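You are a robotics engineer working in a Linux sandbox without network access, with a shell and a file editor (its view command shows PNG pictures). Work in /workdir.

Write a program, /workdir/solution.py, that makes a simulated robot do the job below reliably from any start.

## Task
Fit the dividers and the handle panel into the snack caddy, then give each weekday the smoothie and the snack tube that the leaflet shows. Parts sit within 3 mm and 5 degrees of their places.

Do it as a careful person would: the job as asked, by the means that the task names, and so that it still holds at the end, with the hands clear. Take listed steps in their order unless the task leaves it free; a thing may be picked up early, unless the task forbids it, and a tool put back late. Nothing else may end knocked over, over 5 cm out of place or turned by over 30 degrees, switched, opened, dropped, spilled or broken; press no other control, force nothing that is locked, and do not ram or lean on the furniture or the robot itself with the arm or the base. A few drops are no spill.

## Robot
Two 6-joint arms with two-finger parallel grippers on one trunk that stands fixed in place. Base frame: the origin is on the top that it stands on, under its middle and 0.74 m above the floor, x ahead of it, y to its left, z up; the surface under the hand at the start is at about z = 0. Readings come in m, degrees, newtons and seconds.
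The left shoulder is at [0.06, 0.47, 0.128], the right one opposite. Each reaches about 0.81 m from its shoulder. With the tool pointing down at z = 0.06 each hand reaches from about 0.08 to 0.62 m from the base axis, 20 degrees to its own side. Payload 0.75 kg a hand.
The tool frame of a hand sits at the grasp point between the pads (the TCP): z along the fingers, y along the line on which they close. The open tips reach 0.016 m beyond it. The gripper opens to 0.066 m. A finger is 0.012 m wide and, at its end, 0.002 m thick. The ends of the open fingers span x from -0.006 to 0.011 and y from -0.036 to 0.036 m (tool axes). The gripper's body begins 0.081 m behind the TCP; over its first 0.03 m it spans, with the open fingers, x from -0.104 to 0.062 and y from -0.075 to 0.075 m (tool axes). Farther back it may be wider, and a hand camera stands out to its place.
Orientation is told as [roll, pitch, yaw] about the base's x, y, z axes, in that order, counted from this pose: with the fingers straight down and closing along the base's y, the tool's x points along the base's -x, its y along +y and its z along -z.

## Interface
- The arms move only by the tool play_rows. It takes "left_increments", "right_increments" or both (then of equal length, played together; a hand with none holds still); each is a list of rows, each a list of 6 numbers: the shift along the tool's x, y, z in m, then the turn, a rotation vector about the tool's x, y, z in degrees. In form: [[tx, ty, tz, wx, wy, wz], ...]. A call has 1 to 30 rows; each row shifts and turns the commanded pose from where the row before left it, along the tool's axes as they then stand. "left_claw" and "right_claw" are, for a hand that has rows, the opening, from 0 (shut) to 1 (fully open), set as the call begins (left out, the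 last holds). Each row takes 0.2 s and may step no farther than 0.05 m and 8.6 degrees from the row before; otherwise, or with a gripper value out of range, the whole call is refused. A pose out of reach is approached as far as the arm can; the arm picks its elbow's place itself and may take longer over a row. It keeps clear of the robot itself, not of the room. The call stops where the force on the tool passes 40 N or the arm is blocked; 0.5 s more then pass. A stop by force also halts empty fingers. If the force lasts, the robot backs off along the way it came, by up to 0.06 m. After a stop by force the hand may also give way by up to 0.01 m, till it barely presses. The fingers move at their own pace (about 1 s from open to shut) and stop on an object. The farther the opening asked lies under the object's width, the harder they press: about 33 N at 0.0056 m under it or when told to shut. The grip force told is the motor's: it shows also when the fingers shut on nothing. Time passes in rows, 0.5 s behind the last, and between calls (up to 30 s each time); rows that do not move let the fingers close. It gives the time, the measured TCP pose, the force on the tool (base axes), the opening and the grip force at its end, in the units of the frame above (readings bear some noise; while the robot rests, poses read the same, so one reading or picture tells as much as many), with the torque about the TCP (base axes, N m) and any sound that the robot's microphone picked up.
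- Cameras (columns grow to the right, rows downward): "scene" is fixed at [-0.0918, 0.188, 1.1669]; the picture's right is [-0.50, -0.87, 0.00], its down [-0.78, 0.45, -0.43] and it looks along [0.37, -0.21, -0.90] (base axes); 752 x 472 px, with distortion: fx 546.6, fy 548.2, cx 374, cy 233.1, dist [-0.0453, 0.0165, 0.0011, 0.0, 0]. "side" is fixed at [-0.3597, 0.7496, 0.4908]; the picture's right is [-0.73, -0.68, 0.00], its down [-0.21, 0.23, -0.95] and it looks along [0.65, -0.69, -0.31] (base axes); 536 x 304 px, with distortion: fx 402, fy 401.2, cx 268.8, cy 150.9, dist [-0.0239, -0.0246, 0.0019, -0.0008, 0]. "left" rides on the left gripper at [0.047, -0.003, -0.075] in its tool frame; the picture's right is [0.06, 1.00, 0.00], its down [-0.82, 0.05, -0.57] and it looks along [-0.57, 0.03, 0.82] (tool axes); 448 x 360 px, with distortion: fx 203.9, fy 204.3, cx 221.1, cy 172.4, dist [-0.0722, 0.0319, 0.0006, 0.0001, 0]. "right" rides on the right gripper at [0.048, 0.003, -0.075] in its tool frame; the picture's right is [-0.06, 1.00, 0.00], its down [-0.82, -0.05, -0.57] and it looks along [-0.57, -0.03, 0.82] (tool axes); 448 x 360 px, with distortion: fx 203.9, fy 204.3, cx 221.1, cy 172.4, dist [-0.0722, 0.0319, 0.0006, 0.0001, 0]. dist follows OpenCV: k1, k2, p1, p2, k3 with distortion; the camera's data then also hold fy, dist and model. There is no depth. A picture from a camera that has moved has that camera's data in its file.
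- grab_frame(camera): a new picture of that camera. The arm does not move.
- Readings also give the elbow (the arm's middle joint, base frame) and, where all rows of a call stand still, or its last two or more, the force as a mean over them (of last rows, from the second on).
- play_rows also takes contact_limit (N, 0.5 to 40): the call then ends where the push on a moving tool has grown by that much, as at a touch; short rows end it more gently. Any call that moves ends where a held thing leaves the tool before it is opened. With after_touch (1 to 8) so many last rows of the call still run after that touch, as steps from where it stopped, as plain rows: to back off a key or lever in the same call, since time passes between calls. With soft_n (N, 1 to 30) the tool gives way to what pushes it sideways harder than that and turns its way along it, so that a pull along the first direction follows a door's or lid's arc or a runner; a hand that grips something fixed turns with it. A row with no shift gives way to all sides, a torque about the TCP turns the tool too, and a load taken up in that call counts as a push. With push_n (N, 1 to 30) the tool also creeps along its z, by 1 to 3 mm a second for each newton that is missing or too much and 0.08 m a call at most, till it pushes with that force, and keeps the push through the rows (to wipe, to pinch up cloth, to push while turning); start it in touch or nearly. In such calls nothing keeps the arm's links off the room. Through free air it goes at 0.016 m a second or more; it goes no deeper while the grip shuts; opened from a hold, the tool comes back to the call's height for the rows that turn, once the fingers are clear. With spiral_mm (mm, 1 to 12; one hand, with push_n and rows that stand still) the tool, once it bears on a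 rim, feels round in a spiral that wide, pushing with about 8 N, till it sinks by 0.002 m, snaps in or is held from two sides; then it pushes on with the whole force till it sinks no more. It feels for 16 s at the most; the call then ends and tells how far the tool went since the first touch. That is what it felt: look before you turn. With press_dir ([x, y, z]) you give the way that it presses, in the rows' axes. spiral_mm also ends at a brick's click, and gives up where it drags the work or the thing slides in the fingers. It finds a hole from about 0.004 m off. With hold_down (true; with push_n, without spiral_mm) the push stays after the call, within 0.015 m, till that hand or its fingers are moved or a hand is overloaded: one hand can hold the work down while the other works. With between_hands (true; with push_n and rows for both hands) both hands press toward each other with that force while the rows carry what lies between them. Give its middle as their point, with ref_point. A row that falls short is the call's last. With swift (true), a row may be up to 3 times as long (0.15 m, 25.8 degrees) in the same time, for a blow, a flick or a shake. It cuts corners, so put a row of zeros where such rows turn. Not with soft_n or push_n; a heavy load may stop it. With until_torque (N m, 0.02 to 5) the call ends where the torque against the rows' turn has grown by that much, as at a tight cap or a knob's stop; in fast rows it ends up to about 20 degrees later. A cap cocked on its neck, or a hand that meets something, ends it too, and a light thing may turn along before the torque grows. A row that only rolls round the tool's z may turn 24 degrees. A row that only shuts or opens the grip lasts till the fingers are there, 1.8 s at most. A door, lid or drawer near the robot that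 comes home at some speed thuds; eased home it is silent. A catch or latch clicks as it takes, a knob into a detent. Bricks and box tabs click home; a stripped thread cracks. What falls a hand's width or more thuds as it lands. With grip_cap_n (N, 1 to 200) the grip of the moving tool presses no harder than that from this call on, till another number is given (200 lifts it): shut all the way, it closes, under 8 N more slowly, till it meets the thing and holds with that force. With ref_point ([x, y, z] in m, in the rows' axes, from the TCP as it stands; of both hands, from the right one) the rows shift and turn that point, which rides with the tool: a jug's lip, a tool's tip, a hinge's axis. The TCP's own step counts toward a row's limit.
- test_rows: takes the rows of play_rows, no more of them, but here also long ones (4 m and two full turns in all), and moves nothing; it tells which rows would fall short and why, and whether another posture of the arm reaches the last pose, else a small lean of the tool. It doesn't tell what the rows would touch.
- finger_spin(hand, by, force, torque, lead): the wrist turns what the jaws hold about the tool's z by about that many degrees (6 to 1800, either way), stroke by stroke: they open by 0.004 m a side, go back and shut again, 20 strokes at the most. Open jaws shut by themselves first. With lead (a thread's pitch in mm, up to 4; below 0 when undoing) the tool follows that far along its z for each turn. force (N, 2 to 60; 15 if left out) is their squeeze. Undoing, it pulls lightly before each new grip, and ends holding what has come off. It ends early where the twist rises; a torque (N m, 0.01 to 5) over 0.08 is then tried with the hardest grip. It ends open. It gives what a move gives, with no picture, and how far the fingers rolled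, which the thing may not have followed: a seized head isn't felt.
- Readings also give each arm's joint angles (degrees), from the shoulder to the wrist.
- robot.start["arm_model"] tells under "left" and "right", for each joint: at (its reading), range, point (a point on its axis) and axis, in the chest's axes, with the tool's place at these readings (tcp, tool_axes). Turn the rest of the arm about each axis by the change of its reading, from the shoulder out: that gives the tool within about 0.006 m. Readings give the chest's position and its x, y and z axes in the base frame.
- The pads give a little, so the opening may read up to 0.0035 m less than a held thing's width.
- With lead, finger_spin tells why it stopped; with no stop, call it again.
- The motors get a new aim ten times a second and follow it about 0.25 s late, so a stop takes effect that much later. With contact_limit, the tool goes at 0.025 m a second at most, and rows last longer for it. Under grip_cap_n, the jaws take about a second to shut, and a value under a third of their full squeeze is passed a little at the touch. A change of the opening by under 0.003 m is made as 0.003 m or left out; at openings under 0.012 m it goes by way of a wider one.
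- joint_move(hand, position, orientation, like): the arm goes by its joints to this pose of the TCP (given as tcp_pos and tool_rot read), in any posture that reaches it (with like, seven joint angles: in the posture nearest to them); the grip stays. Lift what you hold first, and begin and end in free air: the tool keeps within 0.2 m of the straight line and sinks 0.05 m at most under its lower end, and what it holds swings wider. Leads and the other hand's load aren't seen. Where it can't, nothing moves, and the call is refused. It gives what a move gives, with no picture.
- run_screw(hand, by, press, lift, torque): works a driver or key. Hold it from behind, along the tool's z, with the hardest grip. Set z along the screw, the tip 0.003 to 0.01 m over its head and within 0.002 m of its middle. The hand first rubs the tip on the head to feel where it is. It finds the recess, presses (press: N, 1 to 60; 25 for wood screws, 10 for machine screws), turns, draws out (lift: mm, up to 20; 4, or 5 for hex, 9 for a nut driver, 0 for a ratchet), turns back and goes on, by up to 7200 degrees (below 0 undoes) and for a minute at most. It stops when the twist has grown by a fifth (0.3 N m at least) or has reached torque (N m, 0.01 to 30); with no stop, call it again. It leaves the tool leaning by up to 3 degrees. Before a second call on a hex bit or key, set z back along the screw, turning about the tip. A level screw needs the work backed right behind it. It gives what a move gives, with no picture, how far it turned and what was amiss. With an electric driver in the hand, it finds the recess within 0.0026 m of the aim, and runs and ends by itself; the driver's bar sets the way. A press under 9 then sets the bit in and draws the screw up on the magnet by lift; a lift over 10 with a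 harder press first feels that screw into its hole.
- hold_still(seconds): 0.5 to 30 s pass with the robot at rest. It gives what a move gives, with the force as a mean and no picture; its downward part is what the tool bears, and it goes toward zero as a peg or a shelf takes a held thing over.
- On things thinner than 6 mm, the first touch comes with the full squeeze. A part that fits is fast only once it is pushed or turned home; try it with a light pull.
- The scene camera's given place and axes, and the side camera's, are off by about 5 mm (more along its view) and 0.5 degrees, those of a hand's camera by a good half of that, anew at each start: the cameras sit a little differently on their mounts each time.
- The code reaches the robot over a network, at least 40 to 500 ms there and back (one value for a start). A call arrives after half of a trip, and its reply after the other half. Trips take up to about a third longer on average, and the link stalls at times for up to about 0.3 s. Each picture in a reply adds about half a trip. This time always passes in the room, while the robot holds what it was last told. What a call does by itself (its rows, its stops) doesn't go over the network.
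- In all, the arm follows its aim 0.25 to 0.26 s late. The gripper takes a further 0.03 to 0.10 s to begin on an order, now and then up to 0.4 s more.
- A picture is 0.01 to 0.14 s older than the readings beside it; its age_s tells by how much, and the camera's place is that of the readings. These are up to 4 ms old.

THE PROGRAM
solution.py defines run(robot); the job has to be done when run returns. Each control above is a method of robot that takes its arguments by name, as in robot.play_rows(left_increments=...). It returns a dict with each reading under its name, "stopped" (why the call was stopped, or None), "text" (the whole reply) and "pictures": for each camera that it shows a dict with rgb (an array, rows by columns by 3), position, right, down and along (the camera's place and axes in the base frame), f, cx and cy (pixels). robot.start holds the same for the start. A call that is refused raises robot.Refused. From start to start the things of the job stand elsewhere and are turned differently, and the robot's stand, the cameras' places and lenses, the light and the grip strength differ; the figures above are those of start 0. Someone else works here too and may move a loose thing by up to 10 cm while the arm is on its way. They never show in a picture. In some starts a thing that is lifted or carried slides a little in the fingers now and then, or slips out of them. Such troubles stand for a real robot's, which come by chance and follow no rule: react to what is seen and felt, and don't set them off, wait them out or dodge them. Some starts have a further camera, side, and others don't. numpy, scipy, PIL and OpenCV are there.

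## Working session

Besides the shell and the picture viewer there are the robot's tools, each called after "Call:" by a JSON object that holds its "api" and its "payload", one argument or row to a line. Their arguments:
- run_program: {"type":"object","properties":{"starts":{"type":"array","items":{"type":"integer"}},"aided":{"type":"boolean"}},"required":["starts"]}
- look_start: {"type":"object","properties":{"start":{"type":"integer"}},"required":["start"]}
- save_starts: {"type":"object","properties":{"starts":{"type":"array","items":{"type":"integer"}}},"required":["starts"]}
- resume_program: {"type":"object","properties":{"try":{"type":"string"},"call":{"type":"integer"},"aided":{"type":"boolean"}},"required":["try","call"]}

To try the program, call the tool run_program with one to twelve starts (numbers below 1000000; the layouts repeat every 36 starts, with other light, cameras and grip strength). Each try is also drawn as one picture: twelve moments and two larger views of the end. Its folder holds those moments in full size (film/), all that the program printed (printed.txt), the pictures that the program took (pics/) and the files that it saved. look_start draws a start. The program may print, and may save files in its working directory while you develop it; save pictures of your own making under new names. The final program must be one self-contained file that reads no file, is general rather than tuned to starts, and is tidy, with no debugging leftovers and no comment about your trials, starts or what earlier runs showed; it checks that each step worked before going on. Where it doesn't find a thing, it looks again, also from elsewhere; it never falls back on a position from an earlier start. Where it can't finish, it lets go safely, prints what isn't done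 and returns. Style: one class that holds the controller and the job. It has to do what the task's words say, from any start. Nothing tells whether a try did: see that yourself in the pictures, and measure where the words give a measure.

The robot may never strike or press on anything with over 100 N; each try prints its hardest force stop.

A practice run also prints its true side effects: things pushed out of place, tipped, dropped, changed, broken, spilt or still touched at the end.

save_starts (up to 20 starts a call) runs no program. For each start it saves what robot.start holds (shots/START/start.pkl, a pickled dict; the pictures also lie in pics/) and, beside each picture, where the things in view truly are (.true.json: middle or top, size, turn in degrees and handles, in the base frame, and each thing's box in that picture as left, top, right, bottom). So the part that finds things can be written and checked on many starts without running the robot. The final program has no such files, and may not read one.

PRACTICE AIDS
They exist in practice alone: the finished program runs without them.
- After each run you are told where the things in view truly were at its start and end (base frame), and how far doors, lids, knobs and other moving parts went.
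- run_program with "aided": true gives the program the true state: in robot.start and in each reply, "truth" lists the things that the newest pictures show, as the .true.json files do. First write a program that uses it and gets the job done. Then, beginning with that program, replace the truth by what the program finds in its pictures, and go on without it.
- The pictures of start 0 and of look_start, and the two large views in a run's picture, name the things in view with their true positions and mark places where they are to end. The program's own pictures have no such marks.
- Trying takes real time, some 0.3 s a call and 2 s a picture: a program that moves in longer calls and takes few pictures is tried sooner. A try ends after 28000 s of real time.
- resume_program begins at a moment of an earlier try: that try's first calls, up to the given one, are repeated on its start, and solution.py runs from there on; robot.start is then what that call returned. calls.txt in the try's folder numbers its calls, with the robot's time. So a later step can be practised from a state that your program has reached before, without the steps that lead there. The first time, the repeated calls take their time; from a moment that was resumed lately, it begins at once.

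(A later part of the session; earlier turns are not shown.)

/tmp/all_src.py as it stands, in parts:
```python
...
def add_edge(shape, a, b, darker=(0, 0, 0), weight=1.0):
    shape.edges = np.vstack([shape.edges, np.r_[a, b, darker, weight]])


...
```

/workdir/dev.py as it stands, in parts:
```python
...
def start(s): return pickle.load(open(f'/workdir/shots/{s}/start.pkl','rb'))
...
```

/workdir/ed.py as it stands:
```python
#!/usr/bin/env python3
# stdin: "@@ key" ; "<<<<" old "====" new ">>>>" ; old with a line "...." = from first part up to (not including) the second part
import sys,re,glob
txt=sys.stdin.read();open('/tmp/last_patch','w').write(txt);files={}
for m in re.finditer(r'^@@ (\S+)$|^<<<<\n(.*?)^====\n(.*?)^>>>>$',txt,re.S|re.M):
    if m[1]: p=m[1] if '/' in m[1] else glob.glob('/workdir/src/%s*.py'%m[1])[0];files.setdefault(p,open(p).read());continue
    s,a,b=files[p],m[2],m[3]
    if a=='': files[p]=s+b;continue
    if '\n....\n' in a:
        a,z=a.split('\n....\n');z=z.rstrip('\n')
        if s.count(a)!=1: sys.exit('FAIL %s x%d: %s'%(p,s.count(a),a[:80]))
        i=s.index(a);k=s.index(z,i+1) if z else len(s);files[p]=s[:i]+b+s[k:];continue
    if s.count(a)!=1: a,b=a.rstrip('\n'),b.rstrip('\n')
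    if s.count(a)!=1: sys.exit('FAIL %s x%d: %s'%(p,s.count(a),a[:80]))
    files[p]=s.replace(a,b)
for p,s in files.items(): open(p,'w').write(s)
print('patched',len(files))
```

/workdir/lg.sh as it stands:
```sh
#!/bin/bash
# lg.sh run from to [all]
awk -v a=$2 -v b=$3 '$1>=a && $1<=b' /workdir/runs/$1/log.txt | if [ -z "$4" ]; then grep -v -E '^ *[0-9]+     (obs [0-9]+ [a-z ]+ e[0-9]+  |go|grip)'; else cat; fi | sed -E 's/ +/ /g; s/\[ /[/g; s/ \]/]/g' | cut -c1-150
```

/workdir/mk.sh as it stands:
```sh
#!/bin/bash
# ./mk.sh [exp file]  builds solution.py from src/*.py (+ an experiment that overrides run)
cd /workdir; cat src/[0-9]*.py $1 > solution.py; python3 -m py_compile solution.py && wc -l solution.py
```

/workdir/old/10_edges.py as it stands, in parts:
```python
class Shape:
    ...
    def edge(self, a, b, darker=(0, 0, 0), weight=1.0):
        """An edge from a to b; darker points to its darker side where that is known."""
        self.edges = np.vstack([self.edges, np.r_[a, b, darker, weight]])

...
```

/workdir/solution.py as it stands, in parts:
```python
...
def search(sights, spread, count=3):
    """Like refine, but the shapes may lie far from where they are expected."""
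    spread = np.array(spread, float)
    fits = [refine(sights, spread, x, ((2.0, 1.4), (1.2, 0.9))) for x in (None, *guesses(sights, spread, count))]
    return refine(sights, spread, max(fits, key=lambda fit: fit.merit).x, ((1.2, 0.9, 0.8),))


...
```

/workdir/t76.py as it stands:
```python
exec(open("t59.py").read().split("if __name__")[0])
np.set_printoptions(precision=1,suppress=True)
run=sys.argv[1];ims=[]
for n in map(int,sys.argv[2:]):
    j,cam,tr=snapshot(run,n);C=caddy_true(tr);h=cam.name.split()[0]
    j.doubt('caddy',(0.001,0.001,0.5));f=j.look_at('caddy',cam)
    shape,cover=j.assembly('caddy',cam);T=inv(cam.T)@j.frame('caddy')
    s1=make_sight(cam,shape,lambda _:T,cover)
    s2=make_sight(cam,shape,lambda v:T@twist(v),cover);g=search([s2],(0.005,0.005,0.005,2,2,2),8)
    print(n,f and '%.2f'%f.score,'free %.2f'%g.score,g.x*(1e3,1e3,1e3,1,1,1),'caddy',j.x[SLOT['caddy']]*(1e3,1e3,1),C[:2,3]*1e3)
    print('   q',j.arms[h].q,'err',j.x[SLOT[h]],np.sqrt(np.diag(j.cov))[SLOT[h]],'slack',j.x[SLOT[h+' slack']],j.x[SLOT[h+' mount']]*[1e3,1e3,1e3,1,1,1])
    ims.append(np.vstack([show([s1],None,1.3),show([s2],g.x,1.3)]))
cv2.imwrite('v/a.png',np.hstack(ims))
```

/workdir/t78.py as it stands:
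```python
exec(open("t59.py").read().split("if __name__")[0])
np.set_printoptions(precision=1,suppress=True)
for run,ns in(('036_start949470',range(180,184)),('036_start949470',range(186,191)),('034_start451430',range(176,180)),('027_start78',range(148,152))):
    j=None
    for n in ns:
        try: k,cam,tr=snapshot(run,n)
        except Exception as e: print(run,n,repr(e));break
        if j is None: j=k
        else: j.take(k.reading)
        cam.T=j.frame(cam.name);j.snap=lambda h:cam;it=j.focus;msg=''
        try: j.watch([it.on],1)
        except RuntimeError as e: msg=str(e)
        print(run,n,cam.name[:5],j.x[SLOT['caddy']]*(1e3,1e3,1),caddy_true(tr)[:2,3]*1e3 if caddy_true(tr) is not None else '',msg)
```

View /workdir/v/a.png

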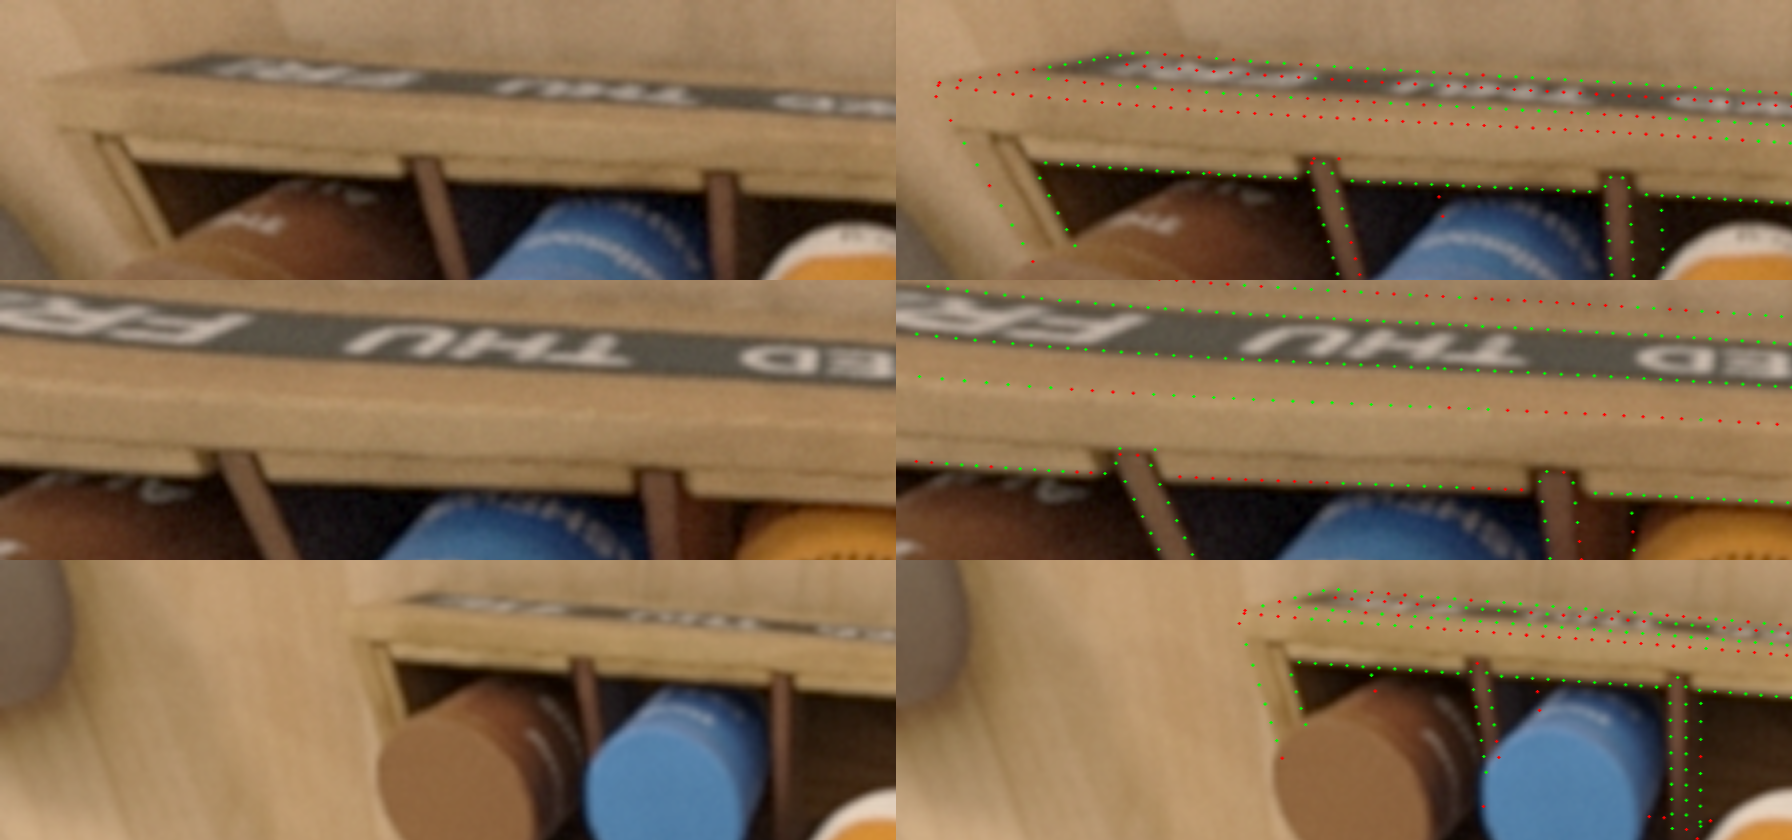

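```bash
cd /workdir && cp old/src_c12/*.py src/ && ./ed.py <<'E'
@@ 20
<<<<
        add_edge(side, (-half, depth, 0), (half, depth, 0), weight=0.5)
====
        add_edge(side, (-half, depth, 0), (half, depth, 0), weight=0.15 if turn == 180 else 0.5)
>>>>
<<<<
def caddy_shape():
====
def caddy_shape():
    """The front wall's foot counts little, so that it is not taken for the weekday strip's edge."""
>>>>
E
python3 t78.py
R=036,034_start2,034_start4,034_start5,034_start7
(SRC=old/src_c12 python3 t73.py old $R > /tmp/o1.txt 2>&1 & sleep 3; python3 t73.py foot $R > /tmp/o2.txt 2>&1; wait); cat /tmp/o1.txt /tmp/o2.txt
```

```text
patched 1
036_start949470 180 left  [248.5   5.8 183.2] [247.7   1.6] 
036_start949470 181 left  [249.3   3.  183.2] [247.7   1.6] 
036_start949470 182 left  [249.4   2.8 183.3] [247.7   1.6] 
036_start949470 183 left  [248.4   1.7 183.7] [247.7   1.6] 
036_start949470 186 left  [249.4   7.6 183.3] [247.7   1.6] 
036_start949470 187 left  [249.9   4.8 183.3] [247.7   1.6] 
036_start949470 188 left  [249.8   2.8 183.4] [247.7   1.6] 
036_start949470 189 left  [248.5   1.3 184. ] [247.7   1.6] 
036_start949470 190 left  [249.1   1.4 183.9] [247.7   1.6] 
034_start451430 176 left  [288.2   4.1 194. ] [289.6   2.9] 
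034_start451430 177 left  [288.9   4.2 194. ] [289.6   2.9] 
034_start451430 178 left  [288.    4.3 194.2] [289.6   2.9] 
034_start451430 179 left  [288.    4.3 194.2] [289.6   2.9] the caddy is not where it was
027_start78 148 left  [252.7   1.4 182.3] [251.  -1.] 
027_start78 149 left  [252.8   0.  182.2] [251.  -1.] 
027_start78 150 left  [251.3  -0.6 182.6] [251.  -1.] 
027_start78 151 left  [251.8  -0.1 182.3] [251.  -1.] 
old held 138 rms [0.57 0.68] >1.5: 9 >2: 3 max 2.4
old rest 138 rms [0.57 0.64] >1.5: 10 >2: 1 max 2.1
score 0.693 finds 17 bad 0 cpu 470
foot held 138 rms [0.57 0.68] >1.5: 9 >2: 3 max 2.4
foot rest 138 rms [0.57 0.64] >1.5: 10 >2: 1 max 2.1
score 0.692 finds 16 bad 0 cpu 467
```

```bash
cd /workdir && ./lg.sh 034_start451430 750 790 all | head -40; python3 t76.py 034_start451430 177 178 179
```

```text
 753 go left 2 [120. -83. 115.] miss [0.6 1. -0.7] [-0.1 -0.1 -0.3] F [0.2, -11.3, 1.5] o54.1
 753 obs 177 left e54 0.74/59 [0.3 -1.9 -0.3] [-0.4 0.1 0.]
 754 go left 1 [120. -83. 108.] miss [0.6 -1.7 3.] [-0.1 -0.8 -0.1] F [-0.4, 4.1, 0.8] o54.1
 755 go left 1 [120. -83. 108.] miss [0.2 0.7 -2.6] [0.1 0.3 -0.] F [0.0, 9.6, -2.0] o54.1
 756 go left 3 [120. -83. 84.] miss [0.2 3.2 -5.1] [0. 0.6 -0.1] F [0.3, -2.0, 2.7] o54.1
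 757 go left 1 [120. -83. 84.] miss [0.6 0.7 0.9] [-0. 0.3 0.1] F [-0.6, 9.6, -1.6] o54.1
 759 grip left [0 14] -> 0.0361 13.0
 761 go left 4 [119. -83. 115.] miss [-0.3 0.7 1.3] [0. -0.1 0.3] F [0.4, -0.5, -3.8] o36.1
 764 go left 15 [280. 33. 230.] miss [4. 2.2 0.7] [-0.1 0. -0.4] F [4.2, -9.0, 2.7] o36.1
 764 obs 178 left e324 0.59/264 [0.9 3. -0.3] [0.5 -0.1 -0.2]
 764 obs 178 left e54 0.85/71 [1.2 0. 1.2] [0. -0.3 0.]
 764 foot [-5.7 -7.7 139.2] tilt 0.3
 767 go left 5 [279. 35. 153.] miss [-0.6 1.1 -2.6] [0.1 0.4 -0.1] F [1.2, -0.8, 1.5] o36.1
 767 obs 179 left e324 FAILED 0.52/233 [0. 0. 0.] [0. 0. 0.]
 767 obs 179 left e324 FAILED 0.53/232 [0. 0. 0.] [0. 0. 0.]
 767 obs 179 left e324 FAILED 0.53/232 [0. 0. 0.] [0. 0. 0.]
 767 find caddy 179 False [288.5 1.7] 194.2
 767 TROUBLE RuntimeError('the caddy is not where it was')
 770 grip left [0 14] -> 0.0361 12.4
 772 grip right [0.06] -> 0.0621 0.0
 778 go left 25 [300. 470. 300.] miss [-1.5 -1. 0.8] [-0.3 -0.3 0.4] F [2.5, -1.4, 1.5] o36.1
 778 obs 180 scene e324 0.64/127 [-0.3 0. -2.6] [0.2 -0. 0.]
 778 find caddy 180 True [286.5 6.4] 194.5
 778 STEP fill cpu 139
 778 obs 181 scene e324 0.65/129 [0.3 0.3 -1.2] [0.1 -0. -0.1]
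 778 survey 181 scene man_:6 unknown []
 786 go right 18 [294. -50. 217.] miss [2.3 2.5 2.7] [-0. -0.5 -0.] F [-4.4, -5.6, -3.1] o66.0
 786 obs 182 right e324 0.75/342 [1.1 5.9 -0.2] [-0. -0.2 -0.4]
 786 survey 182 right unknown []
 790 go right 11 [247. -14. 222.] miss [0.2 -1.9 -0.1] [0.2 0.2 -0.3] F [-2.0, -3.4, -1.5] o66.0
 790 obs 183 right e324 0.69/329 [-0.7 0.1 0.1] [0.3 -0. 0.]
 790 survey 183 right unknown []
 790 MOVE apricot tube left 10 gaps [10.4 2.7] cell
177 0.80 free 0.82 [ 0.2 -0.4 -1.4 -0.5 -0.5  0.1] caddy [288.3   2.9 194.5] [289.6   2.9]
   q [-85.6  35.5  59.9   4.   72.7   5.4] err [ 2.3 -0.6  0.5 -5.3  1.3  1.4] [0.1 0.1 0.2 0.1 0.2 0.3] slack [-0.1  0.1  0.   0.2  0.2 -0.4] [-1.9 -0.3  2.2 -0.2  0.2 -0.1]
178 0.59 free 0.60 [-0.   0.2  0.   0.3  0.   0. ] caddy [287.3   3.6 194.2] [289.6   2.9]
   q [-64.1  20.4  62.4   3.   86.3  12.2] err [ 2.3 -0.6  0.5 -5.3  1.4  1.4] [0.1 0.1 0.2 0.1 0.2 0.3] slack [ 0.  -0.  -0.   0.2  0.4 -0.1] [-1.9 -0.3  2.1 -0.1  0.2 -0.1]
179 0.54 free 0.56 [-0.  -0.1 -0.2 -0.2  0.1  0. ] caddy [287.2   3.3 194.3] [289.6   2.9]
   q [-64.6  20.5  77.8   2.6  71.   12.7] err [ 2.3 -0.6  0.5 -5.3  1.4  1.4] [0.1 0.1 0.2 0.1 0.2 0.3] slack [ 0.  -0.1  0.   0.1  0.3 -0.1] [-1.9 -0.3  2.1 -0.1  0.1 -0.1]
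```

View /workdir/v/a.png

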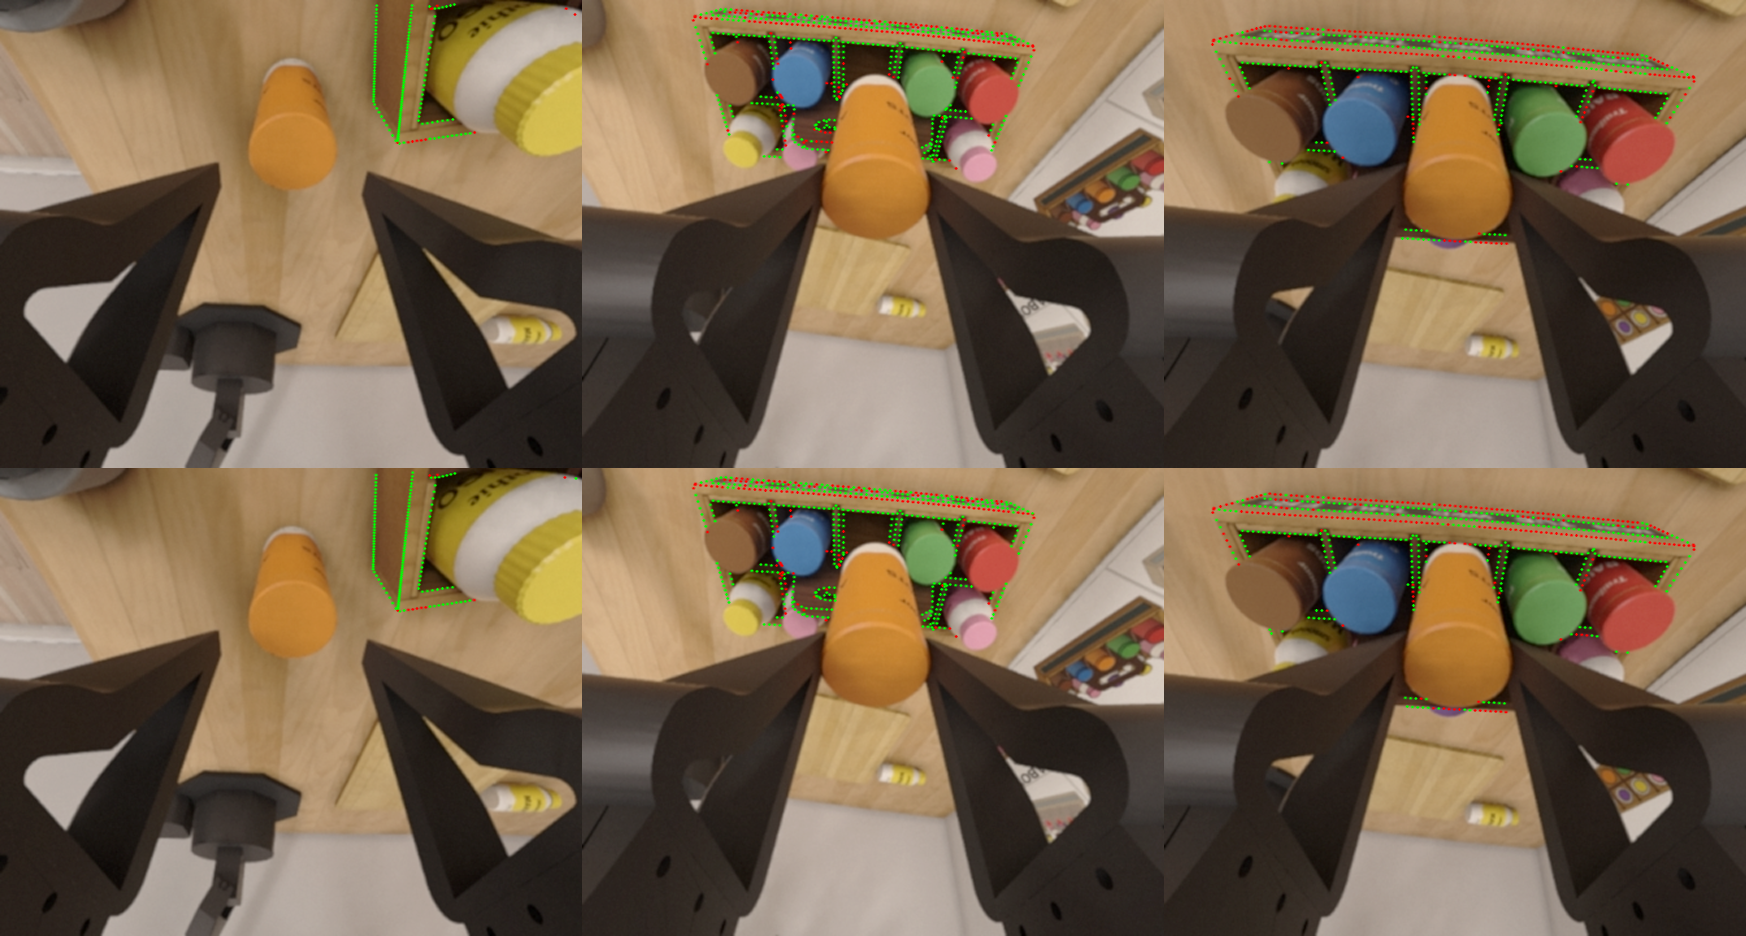

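```bash
cd /workdir && ./mk.sh && python3 lint.py; awk 'length>120' solution.py | wc -l; grep -c '^class ' solution.py; grep -n -i 'truth\|pickle\|open(' solution.py; wc -l solution.py; cp solution.py old/solution_clean_b.py; python3 - <<'E'
import random,os,re
used={int(re.search(r'start(\d+)',d)[1]) for d in os.listdir('runs') if 'start' in d}|{int(d) for d in os.listdir('shots') if d.isdigit()}
random.seed();lay=list(range(36));random.shuffle(lay);out=[]
for l in lay:
    while 1:
        s=random.randrange(100,27000)*36+l
        if s not in used: break
    out.append(s)
print(out[:12]);print(out[12:24]);print(out[24:])
E
```

```text
2346 solution.py
unused top ['run']
CaddyJob unused methods ['__init__']
unknown self set()
persist undefined {'trouble'} unused set() shadows set()
run undefined {'trouble'} unused set() shadows set()
0
1
2346 solution.py
[583811, 157641, 134510, 753764, 397808, 627786, 511450, 808659, 164717, 456628, 29202, 964810]
[228672, 90290, 349719, 479616, 398836, 40129, 134741, 67664, 877706, 933777, 717715, 613373]
[452659, 324183, 44049, 90966, 705695, 530647, 122016, 664330, 958873, 404219, 280312, 739945]
```

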